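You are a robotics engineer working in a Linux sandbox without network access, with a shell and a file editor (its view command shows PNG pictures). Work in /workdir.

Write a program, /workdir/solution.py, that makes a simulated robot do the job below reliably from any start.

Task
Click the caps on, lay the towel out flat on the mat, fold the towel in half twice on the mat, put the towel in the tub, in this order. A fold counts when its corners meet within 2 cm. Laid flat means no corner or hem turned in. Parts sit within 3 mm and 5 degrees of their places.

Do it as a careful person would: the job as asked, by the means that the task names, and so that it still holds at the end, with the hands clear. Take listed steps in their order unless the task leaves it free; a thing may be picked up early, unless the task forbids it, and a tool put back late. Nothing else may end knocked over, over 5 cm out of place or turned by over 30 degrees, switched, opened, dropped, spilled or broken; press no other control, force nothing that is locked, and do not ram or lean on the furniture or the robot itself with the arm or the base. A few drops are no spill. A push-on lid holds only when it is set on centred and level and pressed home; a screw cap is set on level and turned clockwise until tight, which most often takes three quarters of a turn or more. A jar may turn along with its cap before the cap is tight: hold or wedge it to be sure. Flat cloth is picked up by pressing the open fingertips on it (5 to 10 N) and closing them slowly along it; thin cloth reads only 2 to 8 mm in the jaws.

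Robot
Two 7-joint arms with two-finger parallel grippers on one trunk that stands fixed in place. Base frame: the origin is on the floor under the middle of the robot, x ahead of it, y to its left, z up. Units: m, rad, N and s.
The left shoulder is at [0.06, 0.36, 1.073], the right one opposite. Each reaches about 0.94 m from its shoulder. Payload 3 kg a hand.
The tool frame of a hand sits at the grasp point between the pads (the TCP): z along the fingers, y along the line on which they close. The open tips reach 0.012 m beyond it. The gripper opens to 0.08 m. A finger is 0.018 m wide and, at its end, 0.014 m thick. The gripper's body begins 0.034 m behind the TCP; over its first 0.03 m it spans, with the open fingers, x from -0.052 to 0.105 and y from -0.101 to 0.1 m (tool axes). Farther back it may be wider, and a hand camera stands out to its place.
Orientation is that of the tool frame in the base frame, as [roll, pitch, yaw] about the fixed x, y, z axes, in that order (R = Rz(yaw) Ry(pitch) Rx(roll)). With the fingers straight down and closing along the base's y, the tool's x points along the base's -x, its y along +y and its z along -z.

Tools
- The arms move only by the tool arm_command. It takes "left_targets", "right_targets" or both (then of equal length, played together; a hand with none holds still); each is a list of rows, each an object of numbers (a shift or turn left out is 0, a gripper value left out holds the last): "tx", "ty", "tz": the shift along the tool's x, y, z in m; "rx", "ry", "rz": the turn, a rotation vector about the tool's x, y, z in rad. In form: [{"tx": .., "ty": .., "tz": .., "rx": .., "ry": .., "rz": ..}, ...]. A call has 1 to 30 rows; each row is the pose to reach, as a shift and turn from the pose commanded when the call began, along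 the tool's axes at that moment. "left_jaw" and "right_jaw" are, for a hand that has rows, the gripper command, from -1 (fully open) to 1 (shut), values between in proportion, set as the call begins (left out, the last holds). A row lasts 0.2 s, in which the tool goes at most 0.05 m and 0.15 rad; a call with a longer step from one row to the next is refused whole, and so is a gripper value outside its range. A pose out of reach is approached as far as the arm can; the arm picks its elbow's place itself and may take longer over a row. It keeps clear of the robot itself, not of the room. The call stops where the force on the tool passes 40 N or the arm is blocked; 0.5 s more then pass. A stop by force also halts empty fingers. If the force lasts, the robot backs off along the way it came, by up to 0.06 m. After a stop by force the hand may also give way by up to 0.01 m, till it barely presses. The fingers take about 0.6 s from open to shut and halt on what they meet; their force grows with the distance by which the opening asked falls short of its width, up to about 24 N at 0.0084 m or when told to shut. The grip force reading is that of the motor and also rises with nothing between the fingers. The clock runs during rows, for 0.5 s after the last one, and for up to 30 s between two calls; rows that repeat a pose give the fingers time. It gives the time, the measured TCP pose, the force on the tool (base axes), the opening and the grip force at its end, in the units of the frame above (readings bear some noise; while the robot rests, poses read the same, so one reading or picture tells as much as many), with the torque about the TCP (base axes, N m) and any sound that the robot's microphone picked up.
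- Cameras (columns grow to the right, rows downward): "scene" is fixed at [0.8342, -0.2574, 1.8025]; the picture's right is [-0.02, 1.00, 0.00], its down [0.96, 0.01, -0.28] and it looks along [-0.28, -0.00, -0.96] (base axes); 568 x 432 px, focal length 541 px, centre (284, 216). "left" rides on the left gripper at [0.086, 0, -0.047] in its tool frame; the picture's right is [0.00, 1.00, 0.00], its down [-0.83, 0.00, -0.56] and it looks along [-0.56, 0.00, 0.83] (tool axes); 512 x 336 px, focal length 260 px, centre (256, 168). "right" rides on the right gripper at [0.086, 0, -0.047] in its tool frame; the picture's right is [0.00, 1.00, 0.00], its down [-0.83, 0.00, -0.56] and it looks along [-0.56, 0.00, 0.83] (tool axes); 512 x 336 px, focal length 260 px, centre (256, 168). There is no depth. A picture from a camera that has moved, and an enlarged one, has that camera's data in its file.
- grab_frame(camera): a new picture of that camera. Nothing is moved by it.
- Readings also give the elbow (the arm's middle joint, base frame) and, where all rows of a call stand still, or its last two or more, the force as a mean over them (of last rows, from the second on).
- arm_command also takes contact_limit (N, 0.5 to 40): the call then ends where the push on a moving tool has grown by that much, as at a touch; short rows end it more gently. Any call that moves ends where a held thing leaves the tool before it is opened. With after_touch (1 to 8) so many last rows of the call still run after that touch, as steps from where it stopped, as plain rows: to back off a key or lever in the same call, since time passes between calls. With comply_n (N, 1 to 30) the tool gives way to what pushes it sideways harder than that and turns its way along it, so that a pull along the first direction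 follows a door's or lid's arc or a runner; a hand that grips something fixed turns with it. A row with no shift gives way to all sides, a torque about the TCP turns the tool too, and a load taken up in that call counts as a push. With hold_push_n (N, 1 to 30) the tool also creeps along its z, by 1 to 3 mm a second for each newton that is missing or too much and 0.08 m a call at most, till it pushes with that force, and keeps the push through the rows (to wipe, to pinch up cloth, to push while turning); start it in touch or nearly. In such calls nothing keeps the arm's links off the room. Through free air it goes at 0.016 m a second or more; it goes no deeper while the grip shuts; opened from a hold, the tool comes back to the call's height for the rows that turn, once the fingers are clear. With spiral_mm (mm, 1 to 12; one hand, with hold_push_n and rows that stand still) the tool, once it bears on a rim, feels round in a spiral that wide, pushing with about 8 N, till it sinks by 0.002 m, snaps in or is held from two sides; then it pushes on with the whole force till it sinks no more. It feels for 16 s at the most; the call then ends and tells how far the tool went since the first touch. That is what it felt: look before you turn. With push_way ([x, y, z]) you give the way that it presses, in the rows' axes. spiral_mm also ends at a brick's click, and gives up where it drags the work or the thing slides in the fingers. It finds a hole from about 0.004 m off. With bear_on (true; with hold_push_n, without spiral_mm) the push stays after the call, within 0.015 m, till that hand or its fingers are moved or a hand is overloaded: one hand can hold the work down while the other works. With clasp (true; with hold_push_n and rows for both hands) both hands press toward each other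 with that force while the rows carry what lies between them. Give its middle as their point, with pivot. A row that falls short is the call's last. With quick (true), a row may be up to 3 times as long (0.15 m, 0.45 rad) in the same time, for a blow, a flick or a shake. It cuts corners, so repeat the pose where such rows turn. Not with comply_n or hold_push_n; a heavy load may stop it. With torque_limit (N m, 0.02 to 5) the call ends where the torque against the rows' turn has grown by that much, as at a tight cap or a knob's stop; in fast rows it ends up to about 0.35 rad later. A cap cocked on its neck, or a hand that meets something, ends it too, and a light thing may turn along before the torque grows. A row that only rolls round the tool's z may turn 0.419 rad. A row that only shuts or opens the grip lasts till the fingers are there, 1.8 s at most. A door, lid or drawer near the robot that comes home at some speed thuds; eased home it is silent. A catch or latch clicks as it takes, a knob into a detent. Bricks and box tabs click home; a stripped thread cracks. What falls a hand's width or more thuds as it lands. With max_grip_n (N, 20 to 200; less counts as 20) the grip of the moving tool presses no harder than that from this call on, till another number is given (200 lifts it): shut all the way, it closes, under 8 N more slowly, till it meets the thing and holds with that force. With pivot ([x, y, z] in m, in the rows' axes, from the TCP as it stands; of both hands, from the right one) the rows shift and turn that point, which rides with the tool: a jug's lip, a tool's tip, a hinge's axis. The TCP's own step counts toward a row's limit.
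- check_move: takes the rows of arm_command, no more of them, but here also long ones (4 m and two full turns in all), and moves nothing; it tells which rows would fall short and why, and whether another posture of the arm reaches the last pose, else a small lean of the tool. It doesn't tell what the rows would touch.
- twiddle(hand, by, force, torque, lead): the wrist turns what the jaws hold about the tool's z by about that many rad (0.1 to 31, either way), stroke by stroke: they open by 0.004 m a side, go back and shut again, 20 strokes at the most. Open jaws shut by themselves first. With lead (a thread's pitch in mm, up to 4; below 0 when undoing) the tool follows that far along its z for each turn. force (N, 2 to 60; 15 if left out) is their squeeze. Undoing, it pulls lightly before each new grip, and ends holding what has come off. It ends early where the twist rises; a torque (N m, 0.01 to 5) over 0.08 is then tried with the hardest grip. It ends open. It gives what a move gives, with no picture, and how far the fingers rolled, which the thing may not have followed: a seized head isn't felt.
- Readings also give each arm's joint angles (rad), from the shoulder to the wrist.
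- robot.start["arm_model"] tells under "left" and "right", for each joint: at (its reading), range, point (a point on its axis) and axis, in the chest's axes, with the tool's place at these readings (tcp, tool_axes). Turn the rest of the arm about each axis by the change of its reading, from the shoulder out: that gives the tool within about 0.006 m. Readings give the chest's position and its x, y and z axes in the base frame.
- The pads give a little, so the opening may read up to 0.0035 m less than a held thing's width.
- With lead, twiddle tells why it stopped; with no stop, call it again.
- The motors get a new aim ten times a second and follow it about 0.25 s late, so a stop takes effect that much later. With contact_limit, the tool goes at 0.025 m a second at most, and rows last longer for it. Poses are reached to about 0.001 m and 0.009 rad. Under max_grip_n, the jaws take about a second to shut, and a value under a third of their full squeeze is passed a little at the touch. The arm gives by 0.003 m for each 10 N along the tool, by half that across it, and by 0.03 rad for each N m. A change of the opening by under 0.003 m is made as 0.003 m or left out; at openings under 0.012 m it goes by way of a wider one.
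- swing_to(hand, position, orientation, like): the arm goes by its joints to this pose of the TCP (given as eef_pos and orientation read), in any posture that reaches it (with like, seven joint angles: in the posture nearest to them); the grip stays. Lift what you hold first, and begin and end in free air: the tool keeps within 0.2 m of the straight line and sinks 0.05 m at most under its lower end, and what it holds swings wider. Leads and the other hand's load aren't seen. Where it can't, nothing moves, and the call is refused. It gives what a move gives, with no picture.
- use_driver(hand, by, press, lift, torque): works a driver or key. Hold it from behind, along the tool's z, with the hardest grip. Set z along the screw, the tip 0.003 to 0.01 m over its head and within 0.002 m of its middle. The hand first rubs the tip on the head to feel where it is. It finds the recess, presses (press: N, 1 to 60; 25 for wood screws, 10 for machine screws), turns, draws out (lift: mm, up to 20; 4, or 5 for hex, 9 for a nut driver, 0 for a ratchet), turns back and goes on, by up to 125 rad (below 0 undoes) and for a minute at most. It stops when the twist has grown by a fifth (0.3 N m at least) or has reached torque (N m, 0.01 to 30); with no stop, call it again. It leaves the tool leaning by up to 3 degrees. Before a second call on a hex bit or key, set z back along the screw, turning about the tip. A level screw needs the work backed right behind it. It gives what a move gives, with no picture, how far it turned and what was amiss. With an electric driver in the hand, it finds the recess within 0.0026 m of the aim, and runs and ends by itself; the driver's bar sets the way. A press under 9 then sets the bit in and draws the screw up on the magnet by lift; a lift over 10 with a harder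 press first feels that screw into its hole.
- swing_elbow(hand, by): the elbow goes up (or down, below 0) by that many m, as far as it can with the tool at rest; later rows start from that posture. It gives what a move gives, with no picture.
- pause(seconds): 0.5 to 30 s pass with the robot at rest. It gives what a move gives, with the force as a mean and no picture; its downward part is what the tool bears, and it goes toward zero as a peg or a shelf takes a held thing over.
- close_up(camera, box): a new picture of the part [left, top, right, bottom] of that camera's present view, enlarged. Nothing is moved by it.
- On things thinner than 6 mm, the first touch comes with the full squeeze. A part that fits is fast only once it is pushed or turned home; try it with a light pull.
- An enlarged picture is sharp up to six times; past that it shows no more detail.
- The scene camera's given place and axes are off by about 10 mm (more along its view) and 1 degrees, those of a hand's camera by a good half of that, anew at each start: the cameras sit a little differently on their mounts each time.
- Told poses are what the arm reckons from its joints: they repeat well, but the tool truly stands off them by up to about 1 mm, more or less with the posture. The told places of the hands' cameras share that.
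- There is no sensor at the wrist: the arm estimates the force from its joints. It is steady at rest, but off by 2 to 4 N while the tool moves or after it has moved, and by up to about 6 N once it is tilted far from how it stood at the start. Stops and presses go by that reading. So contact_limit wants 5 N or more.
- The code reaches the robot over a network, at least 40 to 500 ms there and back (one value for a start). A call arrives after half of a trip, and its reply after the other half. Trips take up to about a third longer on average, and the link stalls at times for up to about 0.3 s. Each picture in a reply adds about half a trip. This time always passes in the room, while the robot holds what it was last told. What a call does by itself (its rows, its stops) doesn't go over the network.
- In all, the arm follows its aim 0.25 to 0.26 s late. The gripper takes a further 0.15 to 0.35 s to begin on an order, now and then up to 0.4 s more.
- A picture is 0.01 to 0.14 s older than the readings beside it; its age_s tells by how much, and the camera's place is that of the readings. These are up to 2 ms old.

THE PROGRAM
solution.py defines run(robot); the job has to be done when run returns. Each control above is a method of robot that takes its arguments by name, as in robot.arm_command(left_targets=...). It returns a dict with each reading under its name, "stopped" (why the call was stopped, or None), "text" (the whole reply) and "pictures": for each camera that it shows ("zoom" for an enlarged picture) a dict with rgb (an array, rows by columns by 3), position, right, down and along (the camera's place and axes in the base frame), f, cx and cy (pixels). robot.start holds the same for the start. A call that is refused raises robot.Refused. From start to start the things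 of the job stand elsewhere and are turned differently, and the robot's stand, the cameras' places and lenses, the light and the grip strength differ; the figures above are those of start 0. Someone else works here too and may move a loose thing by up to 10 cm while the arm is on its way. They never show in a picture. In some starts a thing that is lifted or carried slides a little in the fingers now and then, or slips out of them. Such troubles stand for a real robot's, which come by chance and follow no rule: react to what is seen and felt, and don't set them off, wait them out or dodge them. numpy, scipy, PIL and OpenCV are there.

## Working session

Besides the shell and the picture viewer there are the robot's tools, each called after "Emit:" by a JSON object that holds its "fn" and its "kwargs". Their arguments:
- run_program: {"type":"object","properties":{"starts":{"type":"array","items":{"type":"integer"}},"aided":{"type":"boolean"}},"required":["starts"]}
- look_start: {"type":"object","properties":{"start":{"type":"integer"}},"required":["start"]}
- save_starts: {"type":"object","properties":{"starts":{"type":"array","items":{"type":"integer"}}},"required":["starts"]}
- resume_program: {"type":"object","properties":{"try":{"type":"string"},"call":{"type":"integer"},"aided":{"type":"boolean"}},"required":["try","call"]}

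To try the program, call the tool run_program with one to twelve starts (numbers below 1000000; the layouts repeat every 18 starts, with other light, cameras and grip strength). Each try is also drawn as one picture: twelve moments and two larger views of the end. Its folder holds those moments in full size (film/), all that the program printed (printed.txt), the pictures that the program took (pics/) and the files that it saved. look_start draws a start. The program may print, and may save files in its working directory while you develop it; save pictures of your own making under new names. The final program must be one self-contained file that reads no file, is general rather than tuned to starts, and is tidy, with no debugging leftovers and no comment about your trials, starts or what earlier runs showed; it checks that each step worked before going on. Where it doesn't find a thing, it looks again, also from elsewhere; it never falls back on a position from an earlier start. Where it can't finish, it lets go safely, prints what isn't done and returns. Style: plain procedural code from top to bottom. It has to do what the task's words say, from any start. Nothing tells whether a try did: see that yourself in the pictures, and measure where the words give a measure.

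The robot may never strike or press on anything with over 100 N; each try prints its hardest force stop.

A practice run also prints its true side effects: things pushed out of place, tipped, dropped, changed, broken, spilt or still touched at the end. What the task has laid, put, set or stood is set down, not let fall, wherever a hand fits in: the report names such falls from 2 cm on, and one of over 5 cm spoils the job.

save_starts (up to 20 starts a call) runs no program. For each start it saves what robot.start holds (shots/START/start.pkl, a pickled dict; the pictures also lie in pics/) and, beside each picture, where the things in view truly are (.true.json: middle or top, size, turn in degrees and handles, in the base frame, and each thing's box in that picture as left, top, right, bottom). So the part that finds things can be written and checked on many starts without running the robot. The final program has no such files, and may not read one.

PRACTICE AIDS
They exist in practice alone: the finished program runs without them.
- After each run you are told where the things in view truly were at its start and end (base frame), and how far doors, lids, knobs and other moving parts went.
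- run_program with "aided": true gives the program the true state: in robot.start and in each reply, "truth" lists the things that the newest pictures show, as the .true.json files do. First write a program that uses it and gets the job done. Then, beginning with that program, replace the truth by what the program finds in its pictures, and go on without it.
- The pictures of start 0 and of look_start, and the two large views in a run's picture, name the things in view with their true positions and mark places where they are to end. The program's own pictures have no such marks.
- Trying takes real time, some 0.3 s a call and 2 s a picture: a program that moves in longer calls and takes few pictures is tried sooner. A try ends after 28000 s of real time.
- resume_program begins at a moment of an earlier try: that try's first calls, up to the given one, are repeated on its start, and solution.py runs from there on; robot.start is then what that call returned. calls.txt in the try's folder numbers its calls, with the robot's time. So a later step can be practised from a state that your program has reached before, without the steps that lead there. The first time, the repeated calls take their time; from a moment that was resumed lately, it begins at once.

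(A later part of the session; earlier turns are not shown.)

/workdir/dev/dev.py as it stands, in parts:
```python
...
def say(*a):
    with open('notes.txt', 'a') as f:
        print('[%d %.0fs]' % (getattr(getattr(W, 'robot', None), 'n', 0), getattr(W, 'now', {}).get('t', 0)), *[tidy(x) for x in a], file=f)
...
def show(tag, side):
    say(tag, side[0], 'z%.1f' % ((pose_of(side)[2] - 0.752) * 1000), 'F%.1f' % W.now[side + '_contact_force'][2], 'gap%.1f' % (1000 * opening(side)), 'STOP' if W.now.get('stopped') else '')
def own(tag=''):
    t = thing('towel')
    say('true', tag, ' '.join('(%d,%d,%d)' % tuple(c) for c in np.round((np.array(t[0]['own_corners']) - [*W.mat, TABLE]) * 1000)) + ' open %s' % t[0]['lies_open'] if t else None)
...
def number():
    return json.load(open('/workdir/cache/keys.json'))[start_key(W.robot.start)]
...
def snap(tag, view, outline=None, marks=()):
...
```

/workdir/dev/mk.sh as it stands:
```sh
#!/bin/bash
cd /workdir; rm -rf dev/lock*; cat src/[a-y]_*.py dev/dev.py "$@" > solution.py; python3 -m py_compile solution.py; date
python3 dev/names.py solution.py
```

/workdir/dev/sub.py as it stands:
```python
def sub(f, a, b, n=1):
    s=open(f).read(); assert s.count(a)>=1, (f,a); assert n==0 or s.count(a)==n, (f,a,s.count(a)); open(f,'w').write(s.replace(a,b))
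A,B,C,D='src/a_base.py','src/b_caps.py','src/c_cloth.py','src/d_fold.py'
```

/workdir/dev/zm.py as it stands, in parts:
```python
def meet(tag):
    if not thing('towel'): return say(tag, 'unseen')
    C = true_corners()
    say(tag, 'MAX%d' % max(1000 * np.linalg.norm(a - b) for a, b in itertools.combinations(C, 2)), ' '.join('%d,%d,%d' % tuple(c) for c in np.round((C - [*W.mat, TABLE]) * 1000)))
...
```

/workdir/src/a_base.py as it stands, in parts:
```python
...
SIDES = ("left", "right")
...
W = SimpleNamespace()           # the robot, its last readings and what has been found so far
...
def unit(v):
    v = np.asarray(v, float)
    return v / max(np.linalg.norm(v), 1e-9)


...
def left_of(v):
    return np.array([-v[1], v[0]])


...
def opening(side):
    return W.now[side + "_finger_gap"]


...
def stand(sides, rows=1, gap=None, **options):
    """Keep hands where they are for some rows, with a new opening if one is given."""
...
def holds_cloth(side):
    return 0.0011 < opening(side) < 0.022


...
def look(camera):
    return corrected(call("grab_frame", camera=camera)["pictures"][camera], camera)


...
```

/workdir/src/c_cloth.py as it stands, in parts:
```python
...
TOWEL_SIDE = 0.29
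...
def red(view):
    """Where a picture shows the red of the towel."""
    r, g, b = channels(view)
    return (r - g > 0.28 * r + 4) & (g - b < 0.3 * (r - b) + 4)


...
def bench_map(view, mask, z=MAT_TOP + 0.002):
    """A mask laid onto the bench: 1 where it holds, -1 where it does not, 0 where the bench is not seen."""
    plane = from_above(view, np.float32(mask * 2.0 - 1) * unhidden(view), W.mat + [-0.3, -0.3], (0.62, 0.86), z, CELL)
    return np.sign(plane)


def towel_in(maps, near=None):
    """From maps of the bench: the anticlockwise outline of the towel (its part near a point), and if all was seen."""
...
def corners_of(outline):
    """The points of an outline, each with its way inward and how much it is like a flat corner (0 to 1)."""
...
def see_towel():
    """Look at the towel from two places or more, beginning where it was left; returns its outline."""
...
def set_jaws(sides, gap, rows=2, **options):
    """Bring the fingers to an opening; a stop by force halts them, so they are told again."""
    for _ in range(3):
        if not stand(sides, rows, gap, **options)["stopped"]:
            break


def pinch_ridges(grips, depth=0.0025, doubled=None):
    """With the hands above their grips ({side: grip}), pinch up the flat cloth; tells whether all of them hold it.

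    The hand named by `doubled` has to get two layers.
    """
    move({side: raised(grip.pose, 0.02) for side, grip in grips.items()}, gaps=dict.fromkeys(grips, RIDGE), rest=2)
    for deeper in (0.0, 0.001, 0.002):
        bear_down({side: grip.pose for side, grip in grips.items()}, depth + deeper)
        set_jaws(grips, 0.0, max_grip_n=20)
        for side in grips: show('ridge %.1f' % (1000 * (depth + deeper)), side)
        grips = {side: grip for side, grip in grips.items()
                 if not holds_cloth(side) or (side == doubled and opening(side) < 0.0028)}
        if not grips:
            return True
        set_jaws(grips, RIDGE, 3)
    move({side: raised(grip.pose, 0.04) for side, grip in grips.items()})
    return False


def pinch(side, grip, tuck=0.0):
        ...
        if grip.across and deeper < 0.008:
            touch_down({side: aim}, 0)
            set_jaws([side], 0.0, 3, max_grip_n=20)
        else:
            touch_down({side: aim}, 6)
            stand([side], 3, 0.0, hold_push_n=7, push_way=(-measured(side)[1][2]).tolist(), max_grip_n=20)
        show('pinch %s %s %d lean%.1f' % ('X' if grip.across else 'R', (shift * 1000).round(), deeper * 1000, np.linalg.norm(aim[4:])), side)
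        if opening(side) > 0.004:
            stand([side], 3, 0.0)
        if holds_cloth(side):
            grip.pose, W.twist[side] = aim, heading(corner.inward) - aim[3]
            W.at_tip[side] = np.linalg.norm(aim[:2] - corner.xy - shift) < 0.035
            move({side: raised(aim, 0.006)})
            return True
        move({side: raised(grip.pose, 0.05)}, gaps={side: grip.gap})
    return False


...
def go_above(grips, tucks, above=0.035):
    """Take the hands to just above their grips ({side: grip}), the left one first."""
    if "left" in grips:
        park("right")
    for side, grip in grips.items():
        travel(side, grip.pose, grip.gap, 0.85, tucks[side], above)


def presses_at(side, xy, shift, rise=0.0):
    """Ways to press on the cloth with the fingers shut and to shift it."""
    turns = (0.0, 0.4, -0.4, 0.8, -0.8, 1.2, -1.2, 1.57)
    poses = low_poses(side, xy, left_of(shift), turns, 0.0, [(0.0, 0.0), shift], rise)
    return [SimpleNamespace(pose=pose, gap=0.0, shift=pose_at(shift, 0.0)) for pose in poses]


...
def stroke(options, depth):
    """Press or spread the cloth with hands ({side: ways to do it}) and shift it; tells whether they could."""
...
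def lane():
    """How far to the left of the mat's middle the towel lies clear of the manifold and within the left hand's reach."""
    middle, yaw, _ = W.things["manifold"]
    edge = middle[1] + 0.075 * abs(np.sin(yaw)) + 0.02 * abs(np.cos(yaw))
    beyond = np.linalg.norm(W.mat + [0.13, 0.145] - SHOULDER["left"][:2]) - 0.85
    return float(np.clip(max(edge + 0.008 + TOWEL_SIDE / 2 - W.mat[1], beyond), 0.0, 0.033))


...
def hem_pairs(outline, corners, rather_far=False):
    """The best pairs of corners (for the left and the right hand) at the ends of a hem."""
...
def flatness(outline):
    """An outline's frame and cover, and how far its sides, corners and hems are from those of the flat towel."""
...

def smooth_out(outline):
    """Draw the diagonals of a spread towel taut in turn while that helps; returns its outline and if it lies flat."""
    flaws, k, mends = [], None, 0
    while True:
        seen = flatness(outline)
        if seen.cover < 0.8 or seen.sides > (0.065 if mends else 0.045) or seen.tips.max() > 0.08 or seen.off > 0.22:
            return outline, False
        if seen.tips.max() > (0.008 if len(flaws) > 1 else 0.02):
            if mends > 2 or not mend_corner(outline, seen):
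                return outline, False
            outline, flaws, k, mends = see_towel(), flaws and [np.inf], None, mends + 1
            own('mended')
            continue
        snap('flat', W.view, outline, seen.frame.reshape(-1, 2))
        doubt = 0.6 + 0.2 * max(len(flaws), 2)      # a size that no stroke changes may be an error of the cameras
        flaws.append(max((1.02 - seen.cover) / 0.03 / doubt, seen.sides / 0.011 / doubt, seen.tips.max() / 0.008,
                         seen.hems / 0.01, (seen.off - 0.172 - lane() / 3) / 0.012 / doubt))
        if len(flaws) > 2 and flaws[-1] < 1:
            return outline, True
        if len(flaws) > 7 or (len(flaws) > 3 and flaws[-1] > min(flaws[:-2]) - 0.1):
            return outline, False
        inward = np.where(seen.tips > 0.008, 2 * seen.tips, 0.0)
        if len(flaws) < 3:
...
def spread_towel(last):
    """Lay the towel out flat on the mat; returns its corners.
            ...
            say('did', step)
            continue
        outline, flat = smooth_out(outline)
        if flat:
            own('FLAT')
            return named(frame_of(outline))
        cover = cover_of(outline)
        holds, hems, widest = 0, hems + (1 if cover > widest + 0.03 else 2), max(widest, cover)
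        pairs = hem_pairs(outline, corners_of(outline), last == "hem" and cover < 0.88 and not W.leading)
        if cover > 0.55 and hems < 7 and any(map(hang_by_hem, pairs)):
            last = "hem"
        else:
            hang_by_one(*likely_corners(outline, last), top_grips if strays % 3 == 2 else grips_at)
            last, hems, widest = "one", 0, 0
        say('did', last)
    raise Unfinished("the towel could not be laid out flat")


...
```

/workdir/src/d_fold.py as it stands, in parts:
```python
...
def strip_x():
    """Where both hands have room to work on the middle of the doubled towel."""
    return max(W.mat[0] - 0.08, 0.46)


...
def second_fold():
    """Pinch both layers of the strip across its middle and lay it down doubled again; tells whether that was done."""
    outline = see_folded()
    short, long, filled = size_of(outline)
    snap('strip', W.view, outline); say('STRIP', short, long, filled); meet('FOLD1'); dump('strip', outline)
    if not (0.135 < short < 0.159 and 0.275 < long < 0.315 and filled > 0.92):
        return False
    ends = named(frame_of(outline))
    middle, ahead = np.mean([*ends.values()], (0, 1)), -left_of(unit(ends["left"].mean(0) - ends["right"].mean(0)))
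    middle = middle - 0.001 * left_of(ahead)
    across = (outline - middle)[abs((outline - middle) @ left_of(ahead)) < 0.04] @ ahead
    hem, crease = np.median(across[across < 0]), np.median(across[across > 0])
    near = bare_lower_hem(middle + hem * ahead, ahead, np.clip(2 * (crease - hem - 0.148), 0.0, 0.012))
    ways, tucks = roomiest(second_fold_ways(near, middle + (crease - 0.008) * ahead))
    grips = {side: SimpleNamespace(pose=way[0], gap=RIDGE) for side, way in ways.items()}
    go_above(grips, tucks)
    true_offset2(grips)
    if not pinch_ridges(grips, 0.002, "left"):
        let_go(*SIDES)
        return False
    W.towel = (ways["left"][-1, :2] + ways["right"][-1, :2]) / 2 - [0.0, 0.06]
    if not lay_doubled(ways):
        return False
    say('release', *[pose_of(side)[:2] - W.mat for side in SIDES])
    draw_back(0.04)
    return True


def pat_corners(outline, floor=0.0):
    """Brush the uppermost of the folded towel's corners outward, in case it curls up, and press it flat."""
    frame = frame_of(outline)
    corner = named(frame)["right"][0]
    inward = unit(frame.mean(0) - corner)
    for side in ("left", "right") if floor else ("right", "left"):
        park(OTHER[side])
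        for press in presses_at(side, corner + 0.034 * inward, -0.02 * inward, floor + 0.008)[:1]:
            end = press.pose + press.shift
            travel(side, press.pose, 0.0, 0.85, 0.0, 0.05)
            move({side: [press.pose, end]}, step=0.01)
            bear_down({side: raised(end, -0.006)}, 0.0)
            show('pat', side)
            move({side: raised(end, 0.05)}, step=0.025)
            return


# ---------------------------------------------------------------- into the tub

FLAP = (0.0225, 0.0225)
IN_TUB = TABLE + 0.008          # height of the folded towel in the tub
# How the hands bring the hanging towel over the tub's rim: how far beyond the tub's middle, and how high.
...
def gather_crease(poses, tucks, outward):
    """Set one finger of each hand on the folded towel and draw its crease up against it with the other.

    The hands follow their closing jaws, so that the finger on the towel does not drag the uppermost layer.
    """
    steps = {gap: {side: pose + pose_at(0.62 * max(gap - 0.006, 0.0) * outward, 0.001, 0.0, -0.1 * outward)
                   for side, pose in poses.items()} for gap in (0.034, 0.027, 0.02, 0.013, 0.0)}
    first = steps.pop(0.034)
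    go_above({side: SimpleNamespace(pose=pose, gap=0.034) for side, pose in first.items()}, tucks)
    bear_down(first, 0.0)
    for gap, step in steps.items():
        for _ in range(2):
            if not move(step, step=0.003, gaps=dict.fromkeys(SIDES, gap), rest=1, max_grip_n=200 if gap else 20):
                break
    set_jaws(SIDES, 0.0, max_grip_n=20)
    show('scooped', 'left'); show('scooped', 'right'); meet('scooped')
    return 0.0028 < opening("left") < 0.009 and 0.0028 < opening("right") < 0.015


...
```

```bash
cd /workdir && python3 dev/brief.py runs/089_* runs/091_* runs/092_* runs/094_* | cut -c1-620; python3 dev/t52.py 094 | cut -c1-200
```

```text
089_start108 one@132 r2.7 aslant@147 hem@168 c.922/t3 c.969/t2 c1.02/t4 FLAT@231z4,3,2,2 o-0.4 o-0.8 l2.7 r2.7 S(152,298,0.96) b0 b8 l4.1 r2.1 P(153,153,0.95) FOLD215 Sl11.5 Sr3.1 REGRIP14 Sl4.2 Sr3.6 T(151,156,0.94) TUB16 DONE@349
089_start109 one@123 r2.5 aslant@138 hem@157 c.922/t2 c.983/t1 c1.02/t1 FLAT@221z7,2,11,2 o1.7 o0.1 l2.5 r2.5 S(153,297,0.96) b0 b11 l4.0 r6.8 P(149,150,0.95) FOLD216 Sl10.4 Sr4.0 REGRIP15 Sl4.0 Sr4.3 T(152,156,0.94) TUB17 DONE@338
089_start110 one@110 tips@128 bared@138 hem@157 c.965/t8 c.984/t1 c.996/t3 c1.00/t1 hem@267 c.960/t13 c.977/t6 c1.02/t2 FLAT@327z8,9,2,2 o-0.9 o-0.1 l2.5 r2.5 S(151,300,0.97) b0 b7 b11 l3.4 r2.2 P(149,152,0.95) FOLD215 Sl3.9 Sr3.1 T(158,160,0.91) TUB21 DONE@422
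089_start111 one@113 one@133 r2.4 aslant@148 hem@167 c.906/t18 c.950/t15 c.988/t32 c.994/t34 hem@279 c.918/t16 c.932/t5 c.998/t16 c1.01/t14 c1.01/t13 c1.00/t16 hem@435 cap
089_start112 one@109 r3.2 aslant@124 hem@144 c.909/t2 c.954/t9 c.959/t9 c.961/t6 c.968/t8 c.971/t10 c.975/t6 FLAT@306z2,3,3,2 o1.1 o3.2 l2.5 r2.5 S(152,298,0.95) b0 b0 b15 l2.9 r2.2 P(152,155,0.93) FOLD216 Sl3.2 Sr11.5 REGRIP17 Sl3.6 Sr11.9 REGRIP16 Sl4.3 Sr12.2 REGRIP17 Sl3.6 Sr12.2 REGRIP16 FAILED@488 one@526 None@531 cap
089_start113 one@116 r2.6 aslant@131 hem@151 c.928/t1 c.949/t2 c.995/t1 FLAT@212z2,4,2,2 o0.4 o1.7 l2.6 r2.6 S(153,296,0.94) b0 b10 l5.4 r7.2 P(147,151,0.96) FOLD211 Sl4.6 Sr10.1 REGRIP11 Sl3.8 Sr9.0 REGRIP13 Sl4.2 Sr6.4 T(151,159,0.94) TUB17 DONE@354
089_start114 one@137 r2.7 aslant@152 hem@171 c.937/t3 c.955/t3 c.968/t3 c.992/t2 c1.00/t2 c1.00/t2 hem@328 c.951/t4 c.994/t3 c1.01/t2 FLAT@388z2,4,4,2 o-1.0 o1.5 l2.4 r2.4 CARRY@400 FAILED@404 one@448 one@467 r2.4 aslant@483 REFUSED@488 REFUSED@488 REFUSED@488 hem@504 c.818/t13 cap
089_start115 one@111 one@131 tips@150 bared@160 hem@181 c.688/t38 hem@215 c.735/t34 hem@249 c.819/t18 c.887/t19 c.897/t5 hem@331 c.912/t17 c.967/t16 c1.00/t20 c1.01/t15 c1.01/t14 cap
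089_start118 one@105 r2.6 aslant@120 hem@139 c.934/t3 c.996/t2 c1.01/t2 FLAT@199z2,4,2,3 o-0.9 o-0.1 l2.6 r2.6 S(154,298,0.95) b0 b8 l4.4 r2.2 P(149,154,0.95) FOLD214 Sl4.4 Sr4.4 T(153,157,0.92) TUB22 DONE@288
089_start120 one@107 r2.2 aslant@122 hem@143 c.917/t2 c.954/t2 c1.00/t3 FLAT@206z2,4,2,2 o0.6 o1.3 l2.4 r2.4 S(152,297,0.95) b0 b0 b13 l5.1 r5.3 P(149,153,0.95) FOLD214 Sl4.8 Sr4.4 T(153,153,0.92) TUB23 DONE@304
089_start123 REFUSED@28 one@117 one@137 r2.9 aslant@152 CARRY@169 hem@173 one@193 None@198 one@219 r2.6 aslant@234 hem@254 c.932/t10 c.965/t2 c.993/t2 c1.01/t2 FLAT@339z10,1,4,10 o0.4 o-0.8 l2.7 r2.7 S(152,297,0.96) b0 b9 l4.8 r0.0 r2.9 P(148,152,0.95) FOLD220 Sl6.6 Sr7.5 T(157,160,0.89) TUB29 DONE@433
089_start124 one@109 r2.4 aslant@124 hem@145 c.976/t2 c1.01/t2 c1.01/t2 FLAT@202z5,3,3,2 o3.8 o-0.3 l2.4 r2.4 S(152,300,0.97) b0 b9 l4.8 r2.2 P(150,153,0.94) FOLD212 Sl6.4 Sr7.7 T(158,159,0.90) TUB37 DONE@291
091_start0 one@19 r2.4 aslant@34 hem@55 c.933/t0 c.987/t0 c1.01/t0 FLAT@116z3,2,2,2 l2.7 c1.00/t18 c1.00/t13 c1.01/t0 c1.02/t0 FLAT@214z3,2,2,2 o-1.7 o0.0 l2.4 r2.4 S(150,296,0.98) b0 b9 l4.1 r2.0 P(148,151,0.95) FOLD247 Sl5.1 Sr4.8 T(151,164,0.90) TUB28 DONE@316
091_start1 one@19 r2.3 aslant@34 hem@54 c.920/t0 c.959/t0 c1.02/t0 FLAT@122z2,2,2,2 r2.3 c1.00/t36 U36 c.988/t0 c1.00/t0 c1.01/t0 FLAT@232z2,9,2,2 o-0.6 o-0.2 l2.5 r2.5 S(151,298,0.97) b0 b9 l4.0 r6.5 P(149,152,0.94) FOLD213 Sl9.5 Sr9.5 REGRIP12 Sl4.0 Sr4.0 T(147,155,0.93) TUB65 DONE@361
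091_start11 one@19 r3.2 aslant@34 hem@53 c.944/t0 c1.00/t0 c1.02/t0 FLAT@122z3,4,2,2 r3.2 c1.01/t24 U24 c1.02/t0 c1.02/t0 c1.02/t0 FLAT@222z3,2,2,2 o1.0 o0.5 l2.4 r2.8 S(152,298,0.96) b0 b10 l4.2 r8.4 P(148,152,0.95) FOLD218 Sl7.0 Sr8.4 T(148,153,0.96) TUB19 DONE@321
091_start14 one@19 r2.4 aslant@34 hem@55 c.965/t0 c1.01/t0 c1.03/t0 FLAT@115z5,3,11,2 l0.0 l0.0 l0.0 c1.02/t0 c1.02/t0 c1.03/t0 FLAT@195z5,4,7,2 o0.5 o-1.8 l2.5 r2.5 S(151,300,0.97) b0 b8 l3.9 r2.1 P(149,155,0.95) FOLD216 Sl5.4 Sr3.7 T(152,164,0.90) TUB27 DONE@298
091_start15 one@21 one@41 None@46 one@66 r3.5 aslant@81 hem@102 c.638/t105 hem@134 c.652/t114 hem@166 c.626/t128 CARRY@197 hem@201 one@224 one@242 tips@261 None@267 one@292 None@297 cap
091_start17 one@19 r2.5 aslant@34 hem@53 c.917/t0 c.949/t0 c1.01/t0 FLAT@115z2,5,2,2 o-0.1 o0.5 l2.5 r2.5 S(152,298,0.95) b0 b10 l4.7 r2.2 P(150,154,0.96) FOLD214 Sl9.0 Sr5.8 REGRIP13 Sl4.0 Sr5.0 T(150,152,0.96) TUB15 DONE@240
091_start2 one@19 r2.5 aslant@34 hem@55 c.925/t0 c.985/t0 c1.02/t0 c1.02/t0 c1.03/t0 hem@199 c.998/t0 c1.01/t0 c1.02/t0 FLAT@259z2,3,2,5 o-0.0 o-1.5 l2.5 r2.5 S(152,296,0.96) b0 b10 l4.7 r2.1 P(149,154,0.95) FOLD213 Sl8.9 Sr10.3 T(149,154,0.91) TUB31 DONE@358
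091_start4 one@19 r2.5 aslant@35 hem@55 c.923/t0 c.988/t0 c1.01/t0 FLAT@122z2,5,13,2 o5.0 o1.3 l2.2 r8.5 S(153,297,0.95) b0 b5 b6 b7 REFUSED@175 l3.2 r2.3 P(151,158,0.93) FOLD220 FAILED@201
091_start5 one@19 r2.5 aslant@34 hem@53 c.980/t0 c1.00/t0 c1.01/t0 FLAT@116z6,5,2,3 c.977/t25 U24 c.946/t0 c1.00/t0 c1.00/t0 FLAT@238z5,6,9,2 o-1.6 o-1.5 l2.5 r2.5 S(154,297,0.94) b0 b10 l3.1 r3.1 P(153,163,0.89) FOLD227 FAILED@303
091_start6 one@19 r0.0 r8.5 aslant@42 hem@62 c.915/t0 c.963/t0 c.978/t0 c.983/t0 c.997/t0 FLAT@176z2,3,2,2 o-0.1 o0.5 l2.2 r2.2 S(152,297,0.96) b0 b0 b7 l2.2 r2.2 l3.3 P(152,163,0.91) FOLD229 FAILED@252
091_start8 one@19 r2.5 aslant@34 hem@53 c.933/t0 c.962/t0 c.989/t0 c1.00/t0 FLAT@143z3,3,2,4 l2.5 c1.00/t22 U22 c1.01/t0 c1.01/t0 c1.01/t0 FLAT@256z3,3,2,6 o-1.3 o-1.9 l0.0 r2.5 l2.5 S(151,297,0.96) b0 b9 l4.3 r1.9 P(151,162,0.89) FOLD231 FAILED@326
091_start9 one@21 one@41 r2.4 aslant@56 hem@75 c.941/t15 c.950/t12 c.991/t3 c1.00/t5 c1.00/t6 FLAT@190z2,2,2,2 o-2.7 o2.6 l2.4 r2.4 S(151,298,0.97) b0 b6 b10 l4.0 r1.9 P(150,151,0.95) FOLD216 Sl5.3 Sr11.8 T(152,159,0.91) TUB22 DONE@295
092_start0 one@19 r2.4 aslant@34 hem@55 c.914/t0 c.948/t0 c1.00/t0 FLAT@118z2,2,5,2 o-1.3 o1.1 l2.4 r2.4 S(151,296,0.95) b0 b10 l4.4 r6.8 P(148,149,0.95) FOLD212 Sl6.1 Sr4.4 FAILED@201 one@243 tips@263 None@269 one@291 one@311 r2.0 aslant@326 None@332 hem@363 c.981/t12 c.984/t14 c1.00/t19 U18 c1.00/t9 c1.00/t9 U8 c1.01/t5 c1.00/t6 cap
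092_start10 one@22 r2.5 aslant@37 hem@58 c.902/t0 c.973/t10 c1.02/t7 FLAT@127z20,4,12,2 o3.0 o-2.6 l2.5 r2.5 S(153,297,0.96) b0 b7 b4 b14 l4.0 r6.5 P(148,159,0.93) FOLD232 FAILED@204 one@246 tips@264 bared@274 hem@293 c.786/t43 hem@327 c.846/t8 hem@361 c.989/t22 U22 c.997/t21 U21 c.987/t19 c.982/t19 c1.00/t23 U22 c1.00/t20 cap
092_start11 one@19 r2.8 aslant@34 hem@54 c.886/t0 c.919/t0 c1.01/t0 FLAT@115z3,3,5,2 o-0.8 o-1.2 l2.8 r3.2 S(154,298,0.94) b0 b8 b11 l4.0 r6.8 P(149,152,0.95) FOLD215 Sl6.4 Sr6.6 FAILED@207 one@249 tips@267 bared@277 hem@297 c.941/t13 c.958/t21 U20 c.990/t14 c.975/t9 U8 c.990/t10 c1.00/t10 U9 c1.00/t6 c.980/t6 c1.02/t0 FLAT@536z4,2,10,14 o5.6 o-2.1 l3.0 r2.6 S(150,297,0.97) b0 b10 l4.2 r6.6 P(148,150,0.96) FOLD214 cap
092_start12 one@19 r2.5 aslant@34 hem@54 c.891/t0 c.967/t0 c1.00/t0 FLAT@116z2,2,5,2 o-2.6 o-1.4 l2.5 r2.5 S(151,295,0.95) b0 b8 b11 l4.0 r4.0 P(151,157,0.93) FOLD218 FAILED@190 one@229 tips@247 bared@257 hem@277 c.827/t0 hem@318 c.865/t17 c.901/t22 hem@379 c.882/t25 hem@413 c.855/t20 hem@450 c.784/t20 one@473 None@478 cap
092_start13 one@19 r2.4 aslant@34 hem@54 c.940/t0 c.976/t0 c.998/t0 c.998/t0 c1.00/t0 FLAT@168z2,2,12,2 o3.1 o-2.5 l2.4 r2.4 S(153,296,0.95) b0 b13 l3.5 r2.1 P(150,154,0.95) FOLD216 Sl4.9 Sr3.2 FAILED@252 one@296 None@301 one@334 r2.4 aslant@349 hem@370 c.970/t0 c1.00/t0 c1.01/t0 FLAT@431z3,2,2,16 o-0.1 o5.5 l2.4 r2.4 S(152,297,0.95) b0 b11 l2.8 r2.1 P(151,155,0.90) FOLD223 FAILED@496 one@535 r2.4 aslant@550 hem@571 c.844/t17 cap
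092_start14 one@19 r2.5 aslant@34 hem@54 c.957/t0 c.964/t0 c.985/t0 c.999/t0 FLAT@142z2,4,10,2 o3.5 o-0.2 l2.5 r2.5 S(152,294,0.95) b0 b10 l4.0 r11.5 P(148,156,0.94) FOLD217 FAILED@210 one@256 None@261 one@281 tips@299 bared@309 hem@329 c.821/t39 U38 c.671/t99 hem@397 c.923/t0 c.942/t0 c.998/t0 FLAT@456z4,6,8,2 o2.5 o0.6 cap
092_start17 one@19 r2.5 aslant@34 hem@53 c.954/t0 c.989/t0 c1.01/t0 FLAT@113z5,5,2,2 o1.7 o0.6 l2.5 r2.5 S(152,297,0.96) b0 b9 l4.7 r6.8 P(150,151,0.96) FOLD213 Sl5.8 Sr4.0 FAILED@199 one@241 tips@258 bared@268 hem@289 c.720/t46 hem@323 c.940/t25 U25 c.951/t0 c1.01/t0 c1.01/t0 FLAT@416z3,2,2,15 o3.1 o0.5 l2.5 r2.5 S(152,297,0.96) b0 b10 l10.4 r2.2 P(185,189,0.73) FOLD2117 FAILED@481 cap
092_start2 one@22 r2.7 aslant@37 hem@57 c.898/t0 hem@95 c.923/t0 c.921/t0 c.980/t0 c.989/t0 c.991/t0 c.993/t0 c.997/t0 hem@288 c.945/t0 c1.00/t0 c1.02/t0 c1.02/t0 hem@400 c.949/t0 c1.01/t13 c1.01/t7 FLAT@461z5,3,7,2 o-3.3 o0.1 l2.5 r2.5 S(151,299,0.95) b0 b13 l3.8 r2.1 P(147,156,0.95) FOLD231 Sl9.3 Sr9.7 REGRIP35 Sl4.2 Sr10.1 FAILED@573 cap
092_start39 one@21 one@41 r2.5 aslant@57 hem@76 c.946/t13 c.974/t0 c.997/t16 U16 c1.00/t0 c1.01/t6 FLAT@197z2,2,2,2 o-0.7 o2.5 l2.5 r2.5 S(152,299,0.96) b0 b10 l4.3 r2.2 P(149,150,0.94) FOLD220 Sl5.0 Sr10.7 T(152,155,0.92) TUB22 DONE@287
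092_start43 one@21 one@41 r2.4 aslant@56 hem@77 c.914/t22 U21 c.961/t0 c.995/t0 c1.00/t0 FLAT@167z2,2,5,2 o1.3 o-1.3 l2.4 r2.4 S(153,296,0.95) b0 b8 b10 l4.4 r2.0 P(151,153,0.94) FOLD222 Sl5.2 Sr9.6 T(150,150,0.96) TUB24 DONE@262
092_start5 one@22 r2.5 aslant@37 hem@57 c.945/t0 c.993/t0 c1.02/t0 FLAT@120z2,3,2,2 o0.1 o0.1 l2.5 r2.5 S(152,297,0.97) b0 b10 l4.2 r2.2 P(150,152,0.96) FOLD215 Sl4.8 Sr10.1 FAILED@203 one@245 r1.7 aslant@260 None@266 hem@297 c.949/t0 c.974/t0 c1.00/t0 c1.00/t0 c1.00/t0 hem@440 c.943/t0 c.970/t0 c1.02/t0 FLAT@505z2,13,4,2 o0.8 o0.1 l2.5 r2.5 S(151,298,0.98) b0 b9 l3.9 r2.2 cap
092_start51 one@21 one@41 tips@59 bared@69 hem@88 c.885/t0 c.902/t0 c.957/t0 c.972/t0 c.994/t7 c1.00/t7 FLAT@232z7,2,2,11 o0.2 o3.8 l2.5 r2.5 S(152,300,0.95) b0 b9 l3.7 r2.2 P(151,151,0.95) FOLD218 Sl5.3 Sr2.2 REGRIP22 Sl5.0 Sr2.2 REGRIP24 Sl5.0 Sr5.0 T(152,156,0.93) TUB21 DONE@373
094_start0 one@19 r2.4 aslant@34 hem@55 c.873/t0 c.916/t0 hem@120 c.868/t0 c.904/t0 c.951/t0 c.949/t0 c.963/t0 c.935/t0 c.957/t0 hem@304 c.899/t0 c.921/t0 c.938/t0 cap
094_start1 one@19 r2.5 aslant@34 hem@53 c.965/t0 c1.00/t0 c1.01/t0 FLAT@116z2,4,2,2 o0.2 o1.4 l2.5 r2.5 S(152,297,0.96) b0 b8 b9 l4.0 r6.1 P(150,151,0.94) FOLD216 Sl6.1 Sr2.3 Sl5.8 Sr9.5 Sl5.6 Sr2.9 T(150,150,0.96) TUB12 DONE@298
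094_start10 one@22 r2.5 aslant@37 hem@56 c.935/t0 c.980/t0 c1.02/t0 FLAT@122z4,5,2,3 o-1.3 o1.4 l2.5 r2.5 S(152,299,0.96) b0 b12 l4.3 r6.5 P(150,162,0.92) FOLD219 Sl4.7 Sr3.2 Sl5.0 Sr4.0 Sl5.4 Sr4.0 T(150,151,0.97) TUB17 DONE@295
094_start11 one@19 r2.8 aslant@34 hem@54 c.917/t0 c.959/t0 c1.00/t0 FLAT@120z2,2,2,2 o0.1 o-0.8 l2.8 r2.8 S(152,299,0.95) b0 b8 b11 l3.6 r6.0 P(151,151,0.95) FOLD217 Sl8.0 Sr4.4 Sl2.0 Sr4.4 Sl6.2 Sr4.2 T(165,174,0.85) TUB67 DONE@294
094_start12 one@19 r2.2 aslant@34 hem@53 c.910/t0 c.941/t0 c.991/t0 FLAT@114z2,2,2,3 o-0.4 o-1.8 l2.5 r2.5 S(153,296,0.94) b0 b8 b11 l0.4 r4.3 l4.3 P(150,151,0.94) FOLD211 Sl7.6 Sr2.2 Sl2.5 Sr10.4 Sl2.5 Sr6.5 REGRIP22 Sl2.5 Sr2.9 REGRIP24 cap
094_start13 one@19 r2.4 aslant@34 hem@53 c.946/t0 c.992/t0 c1.00/t0 FLAT@116z2,2,11,2 o3.6 o0.6 l2.4 r2.4 S(154,298,0.95) b0 b6 b9 l4.2 r2.1 P(152,153,0.95) FOLD217 Sl4.9 Sr5.3 Sl5.6 Sr2.4 Sl5.6 Sr2.1 REGRIP33 Sl4.9 Sr2.1 REGRIP31 Sl4.6 Sr2.1 REGRIP28 Sl3.8 Sr3.2 T(151,159,0.92) TUB24 cap
094_start14 one@19 r2.5 aslant@34 hem@53 c.920/t0 c.994/t0 c1.01/t0 FLAT@119z3,2,9,2 o3.2 o-1.6 l2.5 r2.5 S(152,297,0.96) b0 b10 l3.9 r5.6 P(149,154,0.92) FOLD218 Sl5.0 Sr2.2 Sl5.0 Sr2.2 Sl4.6 Sr2.1 REGRIP27 Sl4.3 Sr2.1 REGRIP32 cap
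094_start17 one@19 r2.5 aslant@34 hem@54 c.937/t0 c.962/t0 c1.02/t0 FLAT@111z2,5,2,2 o0.1 o0.1 l2.5 r2.5 S(152,298,0.96) b0 b11 l4.7 r5.8 P(148,151,0.95) FOLD215 Sl5.0 Sr2.2 Sl5.0 Sr9.0 Sl5.0 Sr3.2 T(152,160,0.91) TUB16 DONE@284
094_start4 one@19 r0.0 r2.5 aslant@40 CARRY@67 hem@71 one@93 REFUSED@101 one@112 tips@130 None@136 one@157 one@179 one@200 one@222 one@241 r2.2 aslant@256 hem@275 cap
094_start5 one@19 tips@37 bared@47 None@53 one@73 None@78 one@97 None@102 one@124 r2.8 aslant@139 hem@158 c.941/t13 c.963/t12 c1.01/t14 U13 c1.01/t0 c1.01/t0 c1.02/t0 c1.02/t0 cap
094_start6 one@19 r2.6 aslant@34 hem@53 c.949/t0 c.993/t0 c1.00/t0 FLAT@116z3,4,2,2 o-1.8 o-0.6 l0.0 r0.0 l0.0 r7.8 l2.2 S(152,297,0.96) b0 b6 b9 l4.1 r2.2 P(148,151,0.97) FOLD214 Sl5.6 Sr2.2 Sl5.2 Sr3.7 Sl7.0 Sr10.7 T(151,159,0.92) TUB21 DONE@304
094_start8 one@19 r2.5 aslant@34 hem@53 c.934/t0 c.964/t0 c.993/t0 FLAT@117z17,3,2,3 o0.3 o-3.9 l6.5 r18.9 CARRY@130 FAILED@134
094_start1   v2 19 -> 11 (2D  9) dx [ 2  1  0 -1] dy [ 2  5 -6  2] ['l5.8', 'r9.5']
094_start1   v0 11 -> 12 (2D 12) dx [ 0 -2  0  2] dy [-2 -1  3 -3] ['l5.6', 'r2.9']
094_start10  v2 19 -> 12 (2D  9) dx [11 14 -7 -6] dy [4 1 0 0] ['l4.7', 'r3.2']
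094_start10  v0 12 -> 25 (2D 24) dx [ 4  8 -4 -5] dy [-3 -3  5 -2] ['l5.0', 'r4.0']
094_start10  v1 25 -> 17 (2D 15) dx [-2 -8  4  4] dy [2 1 0 0] ['l5.4', 'r4.0']
094_start11  v0 17 ->  9 (2D  9) dx [ 6 -4 -4  8] dy [ 1  4 -4  1] ['l8.0', 'r4.4']
094_start11  v2 14 -> 67 (2D 60) dx [ 35 -18 -17  34] dy [ -5  10   1 -11] ['l6.2', 'r4.2']
094_start13  v2 17 -> 24 (2D 24) dx [ 5 15 -6 -8] dy [ 3  1 -2  1] ['l4.9', 'r5.3']
094_start13  v1 32 -> 24 (2D 24) dx [ 9 -3  1  1] dy [ 3  5 -5 -1] ['l5.6', 'r2.1', 'l4.9', 'r2.1', 'l4.6', 'r2.1', 'l3.8', 'r3.2']
094_start17  v2 19 -> 11 (2D 10) dx [ 2 -1 -1  1] dy [ 3  5 -6  0] ['l5.0', 'r9.0']
094_start17  v0 11 -> 16 (2D 15) dx [ 2  3 -2 -1] dy [ 0 -1  2  0] ['l5.0', 'r3.2']
094_start6   v1 21 -> 28 (2D 27) dx [ 9  6 -2 -5] dy [-2 -1  3 -1] ['l5.2', 'r3.7']
094_start6   v2 28 -> 21 (2D 18) dx [ 0  2 -2  0] dy [ 5  7 -8  0] ['l7.0', 'r10.7']
```

```bash
cd /workdir && cp src/c_cloth.py dev/c_cloth_v18.py && cp src/d_fold.py dev/d_fold_v14.py && cat > /tmp/e1.py <<'EOF'
exec(open('dev/sub.py').read())
# jaws that were halted on their way are told again
sub(C, '''def pinch_ridges(grips, depth=0.0025, doubled=None):''', '''def finish_shutting(sides, **options):
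    """Tell fingers that are still wide apart to shut, till they come no closer."""
    for _ in range(3):
        wide = {side: opening(side) for side in sides if opening(side) > 0.0075}
        if wide:
            set_jaws(wide, 0.0, **options)
        sides = [side for side, before in wide.items() if opening(side) < before - 0.001]


def pinch_ridges(grips, depth=0.0025, doubled=None):''')
sub(C, '''        set_jaws(grips, 0.0, max_grip_n=20)
        for side in grips: show(''', '''        set_jaws(grips, 0.0, max_grip_n=20)
        finish_shutting(grips)
        for side in grips: show(''')
sub(C, '''            stand([side], 3, 0.0)
        if holds_cloth(side):''', '''            stand([side], 3, 0.0)
            finish_shutting([side])
        if holds_cloth(side):''')
sub(C, '''def smooth_out(outline):''', '''def draw_to_middle(seen):
    """Draw the spread towel toward the mat's middle by a leading corner on each side; tells whether the hands could."""
    middle, goal, options = seen.frame.mean((0, 1)), W.mat + [-0.005, lane()], {}
    for side, corners in zip(SIDES, seen.frame):
        corner = corners[np.argmax(corners @ (goal - middle))]
        shift = goal + np.sign(corner - middle) * (TOWEL_SIDE / 2 + 0.002) - corner
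        options[side] = presses_at(side, corner + 0.022 * unit(middle - corner), shift)
    say('TO MIDDLE', goal - middle)
    return stroke(options, 0.0015)


def smooth_out(outline):''')
sub(C, '''    flaws, k, mends = [], None, 0
''', '''    flaws, k, mends, shifts = [], None, 0, 0
''')
sub(C, '''        snap('flat', W.view, outline, seen.frame.reshape(-1, 2))
''', '''        if seen.off > 0.186 + lane() / 3 and seen.cover > 0.96 and len(flaws) > 1 and shifts < 2:
            shifts += 1
            if draw_to_middle(seen):
                outline, flaws = see_towel(), [np.inf]
                continue
        snap('flat', W.view, outline, seen.frame.reshape(-1, 2))
''')
sub(C, '''        pairs = hem_pairs(outline, corners_of(outline), last == "hem" and cover < 0.88 and not W.leading)
''', '''        other_hem = last == "hem" and (cover < 0.88 or hems > 1) and not W.leading
        pairs = hem_pairs(outline, corners_of(outline), other_hem)
''')
sub(D, '''    middle = middle - 0.001 * left_of(ahead)
''', '')
s = open(D).read()
a, b = s.index('def pat_corners'), s.index('# ---------------------------------------------------------------- into the tub')
open(D, 'w').write(s[:a] + s[b:])
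sub(D, '''FLAP = (0.0225, 0.0225)
''', '''FLAP = (0.0225, 0.028)          # how far in from the last crease the near and the far hand take the folded towel
''')
EOF
python3 /tmp/e1.py && cat dev/w8.py && cat dev/t52.py && cat dev/t51.py | head -40; sed -n 1,60p dev/dry4.py
```

```text
FLAPS = [(0.0225, 0.016), (0.017, 0.016), (0.0225, 0.028)]
STARTS = [0, 1, 5, 6, 8, 10, 11, 12, 13, 14, 17, 4]
def mat_trial(outline):
    near, far = named(frame_of(outline))["left"]
    ahead = unit(far - near); outward = left_of(ahead)
    near, far = near - FLAP[0] * outward + 0.008 * ahead, far - FLAP[1] * outward
    def choices():
        for other, x, back, end in itertools.product((0.011, 0.007), strip_x() + np.array([0.0, -0.03, 0.03]), (0.11, 0.085), (0.09, 0.07)):
            f = far - other * ahead
            span, angle, middle = np.linalg.norm(near - f), heading(f - near) + np.pi, (near + f) / 2
            first, last = np.array([x, W.mat[1] - back]), np.array([x, W.mat[1] + end])
            steps = [(middle, TOUCH + z, span, angle) for z in (0.0, 0.08, 0.17)] + [(first, TOUCH + 0.16, span, np.pi)]
            yield abreast(steps + [(xy, z, span, np.pi) for xy, z, _ in laying(first, last, 0.133)])
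    ways, tucks = roomiest(choices())
    if not gather_crease({side: way[0] for side, way in ways.items()}, tucks, outward):
        say('BADGRIP'); set_jaws(SIDES, 0.03); draw_back(0.04); return
    lay_doubled(ways); draw_back(0.04); meet('TRIAL')
def job():
    global FLAP
    k = STARTS.index(number())
    see_tub(); W.towel = W.head = W.mat + [0.12, 0.33]
    ends = spread_towel(None)
    if not (first_fold(ends) and second_fold()): return say('FAILED')
    outline = see_folded(); say('PACKET', *size_of(outline)); snap('packet', W.view, outline); meet('FOLD2')
    pat_corners(outline); meet('patted')
    for i in range(3):
        FLAP = FLAPS[(k + i) % 3]; outline = see_folded(); say('scoop', (k + i) % 3, size_of(outline)); meet('back')
        if i < 2: mat_trial(outline)
    if put_in_tub(outline):
        lies_in_tub()
        view = look("left"); outline, _ = towel_in([bench_map(view, red(view), IN_TUB)])
        pat_corners(outline, 0.003); meet('patted')
    say('DONE'); clear_hands(); meet('END')
def run(robot):
    quick_begin(robot); true_things(); W.deadline = 1e9; W.cap = 640
    guarded(job)
import glob, re, numpy as np, itertools, sys
np.set_printoptions(precision=1, suppress=True, linewidth=200)
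def corners(s): return np.array([[int(v) for v in c.split(',')] for c in re.findall(r'-?\d+,-?\d+,-?\d+', s)], float)
def span(C, k=3): return max(np.linalg.norm((a - b)[:k]) for a, b in itertools.combinations(C, 2))
for d in [f[:-10] for p in sys.argv[1:] for f in sorted(glob.glob(f'runs/{p}_*/notes.txt'))]:
    order = None; base = None; g = []; v = ''
    for l in open(d + '/notes.txt'):
        l = l.split('] ', 1)[-1]
        if l.startswith('scoop '): v = l.split()[1]
        if l.startswith('true FLAT') and 'None' not in l:
            C = corners(l); m = C.mean(0); key = [(c[0] > m[0], c[1] > m[1]) for c in C]
            try: order = [key.index(k) for k in ((True, False), (False, False), (False, True), (True, True))]
            except ValueError: order = None
        elif order is None: continue
        elif re.match(r'(FOLD2|back) MAX', l): base = corners(l)[order]; g = []
        elif re.match(r'scooped [lr] ', l): g.append(l.split()[1] + l.split()[4][3:])
        elif re.match(r'(TUB|TRIAL|laidB) MAX', l) and base is not None:
            C = corners(l)[order]; D = C - base; D -= D[1:].mean(0)
            print(d[5:].ljust(12), 'v' + v, '%2d -> %2d (2D %2d)' % (span(base), span(C), span(C, 2)), 'dx', D[:, 0].round().astype(int), 'dy', D[:, 1].round().astype(int), g); base = None
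import glob, re, numpy as np, itertools
np.set_printoptions(precision=1, suppress=True, linewidth=200)
def corners(s): return np.array([[int(v) for v in c.split(',')] for c in re.findall(r'-?\d+,-?\d+,-?\d+', s)], float)
def span(C, k=3): return max(np.linalg.norm((a - b)[:k]) for a, b in itertools.combinations(C, 2))
R = []
for d in [f[:-10] for f in sorted(glob.glob('runs/08*_*/notes.txt') + glob.glob('runs/09*_*/notes.txt'))]:
    cur = None
    for l in open(d + '/notes.txt'):
        l = l.split('] ', 1)[-1]
        if l.startswith('true FLAT') and 'None' not in l:
            C = corners(l); m = C.mean(0); key = [(c[0] > m[0], c[1] > m[1]) for c in C]
            try: order = [key.index(k) for k in ((True, False), (False, False), (False, True), (True, True))]
            except ValueError: cur = None; continue
            cur = dict(run=d[5:], order=order, flat=C[order], b=[], r=[]); R.append(cur)
        elif cur is None: continue
        elif l.startswith('PACKET'): cur['size'] = [float(v) for v in l.split()[1:]]
        elif l.startswith('offset2'): cur['off'] = [float(v) for v in l.split()[1:]]
        elif l.startswith('ridge') and 'off' in cur: cur['r'].append(l.split()[2] + l.split()[5][3:] + '/' + l.split()[4][1:])
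        elif l.startswith('hems MAX'): cur['hems'] = corners(l)[cur['order']]
        elif re.match(r'(FOLD1|FOLD2|TUB) MAX', l): cur.setdefault(l.split()[0], corners(l)[cur['order']])
F = [r for r in R if 'FOLD2' in r and 'off' in r]
for r in F:
    C = r['FOLD2']; C = C - C.mean(0)
    print(r['run'].ljust(12), 'off', r['off'], 'shear %d' % (C[:2, 0].mean() - C[2:, 0].mean()), 'dy %d %d' % (C[1, 1] - C[2, 1], C[0, 1] - C[3, 1]), '3D %d' % span(C), r['r'], np.round(np.array(r['size'][:2]) * 1000))
import os, sys, shutil, time
sys.path.insert(0, '/workdir/dev'); from fake import *
shutil.rmtree('/tmp/dry', ignore_errors=True); os.makedirs('/tmp/dry'); os.chdir('/tmp/dry')
exec(open('/workdir/solution.py').read())
s = int(sys.argv[1]); R = Fake(globals(), s); quick_begin(R); true_things(); W.towel = W.head = W.mat.copy(); W.deadline = 1e9
see_tub()
R.poly = box(-0.075, 0.075, -0.035, 0.115) + [strip_x() - W.mat[0], 0]; W.towel = W.mat + [-0.07, 0.04]; o = see_folded(); pat_corners(o); mat_trial(o); print(put_in_tub(see_folded()))
pat_corners(o + [-0.1 - strip_x() + W.mat[0], 0.285], 0.003)
print(open('notes.txt').read()[-1800:])
```

```bash
cd /workdir && cat > /tmp/e2.py <<'EOF'
exec(open('dev/sub.py').read())
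sub(D, '''for side, pose in poses.items()} for gap in (0.034, 0.027, 0.02, 0.013, 0.0)}
    first = steps.pop(0.034)
    go_above({side: SimpleNamespace(pose=pose, gap=0.034) for side, pose in first.items()}, tucks)
''', '''for side, pose in poses.items()} for gap in (0.046, 0.039, 0.033, 0.027, 0.02, 0.013, 0.0)}
    first = steps.pop(0.046)
    go_above({side: SimpleNamespace(pose=pose, gap=0.046) for side, pose in first.items()}, tucks)
''')
s = open('dev/w8.py').read()
s = s.replace("FLAPS = [(0.0225, 0.016), (0.017, 0.016), (0.0225, 0.028)]", "FLAPS = [(0.0225, 0.028), (0.0225, 0.033), (0.028, 0.033)]")
s = s.replace("STARTS = [0, 1, 5, 6, 8, 10, 11, 12, 13, 14, 17, 4]", "STARTS = [0, 1, 5, 6, 8, 10, 11, 12, 13, 14, 17, 2]")
s = s.replace("    pat_corners(outline); meet('patted')\n", "")
s = s.replace('''        view = look("left"); outline, _ = towel_in([bench_map(view, red(view), IN_TUB)])
        pat_corners(outline, 0.003); meet('patted')
''', '')
s = s.replace('''    ends = spread_towel(None)
''', '''    ends = spread_towel(None)
    if number() in (5, 12):
        seen = flatness(see_towel()); mat = W.mat.copy()
        middle, goal, options = seen.frame.mean((0, 1)), W.mat + ([-0.05, -0.02] if number() == 5 else [0.0, 0.055]), {}
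        for side, corners in zip(SIDES, seen.frame):
            corner = corners[np.argmax(corners @ (goal - middle))]
            options[side] = presses_at(side, corner + 0.022 * unit(middle - corner), goal - middle)
        say('FORCED', goal - middle, stroke(options, 0.0015)); own('forced')
        ends = spread_towel('hem')
''')
open('dev/w8.py', 'w').write(s)
s = open('dev/dry4.py').read().replace(' pat_corners(o);', '').replace("pat_corners(o + [-0.1 - strip_x() + W.mat[0], 0.285], 0.003)\n", "R.poly = box(-0.2, 0.095, -0.17, 0.125); W.towel = W.mat; print(draw_to_middle(flatness(see_towel()))); print(smooth_out(see_towel())[1])\n")
open('dev/dry4.py', 'w').write(s)
EOF
python3 /tmp/e2.py && bash dev/mk.sh dev/zm.py dev/w8.py && time python3 dev/dry4.py 5
```

```text
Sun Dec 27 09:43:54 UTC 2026
undefined: set()
True
True
False
f 199
[101 156s] stroke l y-0.8 l0.0 g16 s7 F[0. 0. 0.] r y-0.8 l0.0 g16 s12 F[0. 0. 0.]
[119 179s] SEEN 1.016 [292. 292. 292. 292.] [0. 0. 0. 0.] bow 0.9 off 199
[128 194s] stroke l y-2.4 l0.0 g16 s12 F[0. 0. 0.] r y0.8 l0.0 g16 s7 F[0. 0. 0.]
[146 217s] SEEN 1.016 [292. 292. 292. 292.] [0. 0. 0. 0.] bow 0.9 off 199
[146 217s] TO MIDDLE [0.048 0.022]
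[154 233s] stroke l y-2.7 l0.0 g0 s54 F[0. 0. 0.] r y0.4 l0.0 g0 s53 F[0. 0. 0.]
[167 252s] SEEN 1.016 [292. 292. 292. 292.] [0. 0. 0. 0.] bow 0.9 off 199
[176 267s] stroke l y-0.8 l0.0 g16 s7 F[0. 0. 0.] r y-0.8 l0.0 g16 s12 F[0. 0. 0.]
[194 289s] SEEN 1.016 [292. 292. 292. 292.] [0. 0. 0. 0.] bow 0.9 off 199
[194 289s] TO MIDDLE [0.048 0.022]
[202 306s] stroke l y-2.7 l0.0 g0 s54 F[0. 0. 0.] r y0.4 l0.0 g0 s53 F[0. 0. 0.]
[215 324s] SEEN 1.016 [292. 292. 292. 292.] [0. 0. 0. 0.] bow 0.9 off 199
[224 339s] stroke l y-2.4 l0.0 g16 s12 F[0. 0. 0.] r y0.8 l0.0 g16 s7 F[0. 0. 0.]
[242 362s] SEEN 1.016 [292. 292. 292. 292.] [0. 0. 0. 0.] bow 0.9 off 199
[251 377s] stroke l y-0.8 l0.0 g16 s11 F[0. 0. 0.] r y-0.8 l0.0 g16 s17 F[0. 0. 0.]
[269 400s] SEEN 1.016 [292. 292. 292. 292.] [0. 0. 0. 0.] bow 0.9 off 199
[278 415s] stroke l y-2.4 l0.0 g16 s23 F[0. 0. 0.] r y0.8 l0.0 g16 s18 F[0. 0. 0.]
[296 438s] SEEN 1.016 [292. 292. 292. 292.] [0. 0. 0. 0.] bow 0.9 off 199
[305 453s] stroke l y-0.8 l0.0 g16 s11 F[0. 0. 0.] r y-0.8 l0.0 g16 s17 F[0. 0. 0.]
[323 476s] SEEN 1.016 [292. 292. 292. 292.] [0. 0. 0. 0.] bow 0.9 off 199
[332 492s] stroke l y-2.4 l0.0 g16 s23 F[0. 0. 0.] r y0.8 l0.0 g16 s18 F[0. 0. 0.]
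[350 515s] SEEN 1.016 [292. 292. 292. 292.] [0. 0. 0. 0.] bow 0.9 off 199
[359 530s] stroke l y-0.8 l0.0 g16 s11 F[0. 0. 0.] r y-0.8 l0.0 g16 s17 F[0. 0. 0.]
[377 553s] SEEN 1.016 [292. 292. 292. 292.] [0. 0. 0. 0.] bow 0.9 off 199

real	0m17.808s
user	0m17.033s
sys	0m0.994s
```

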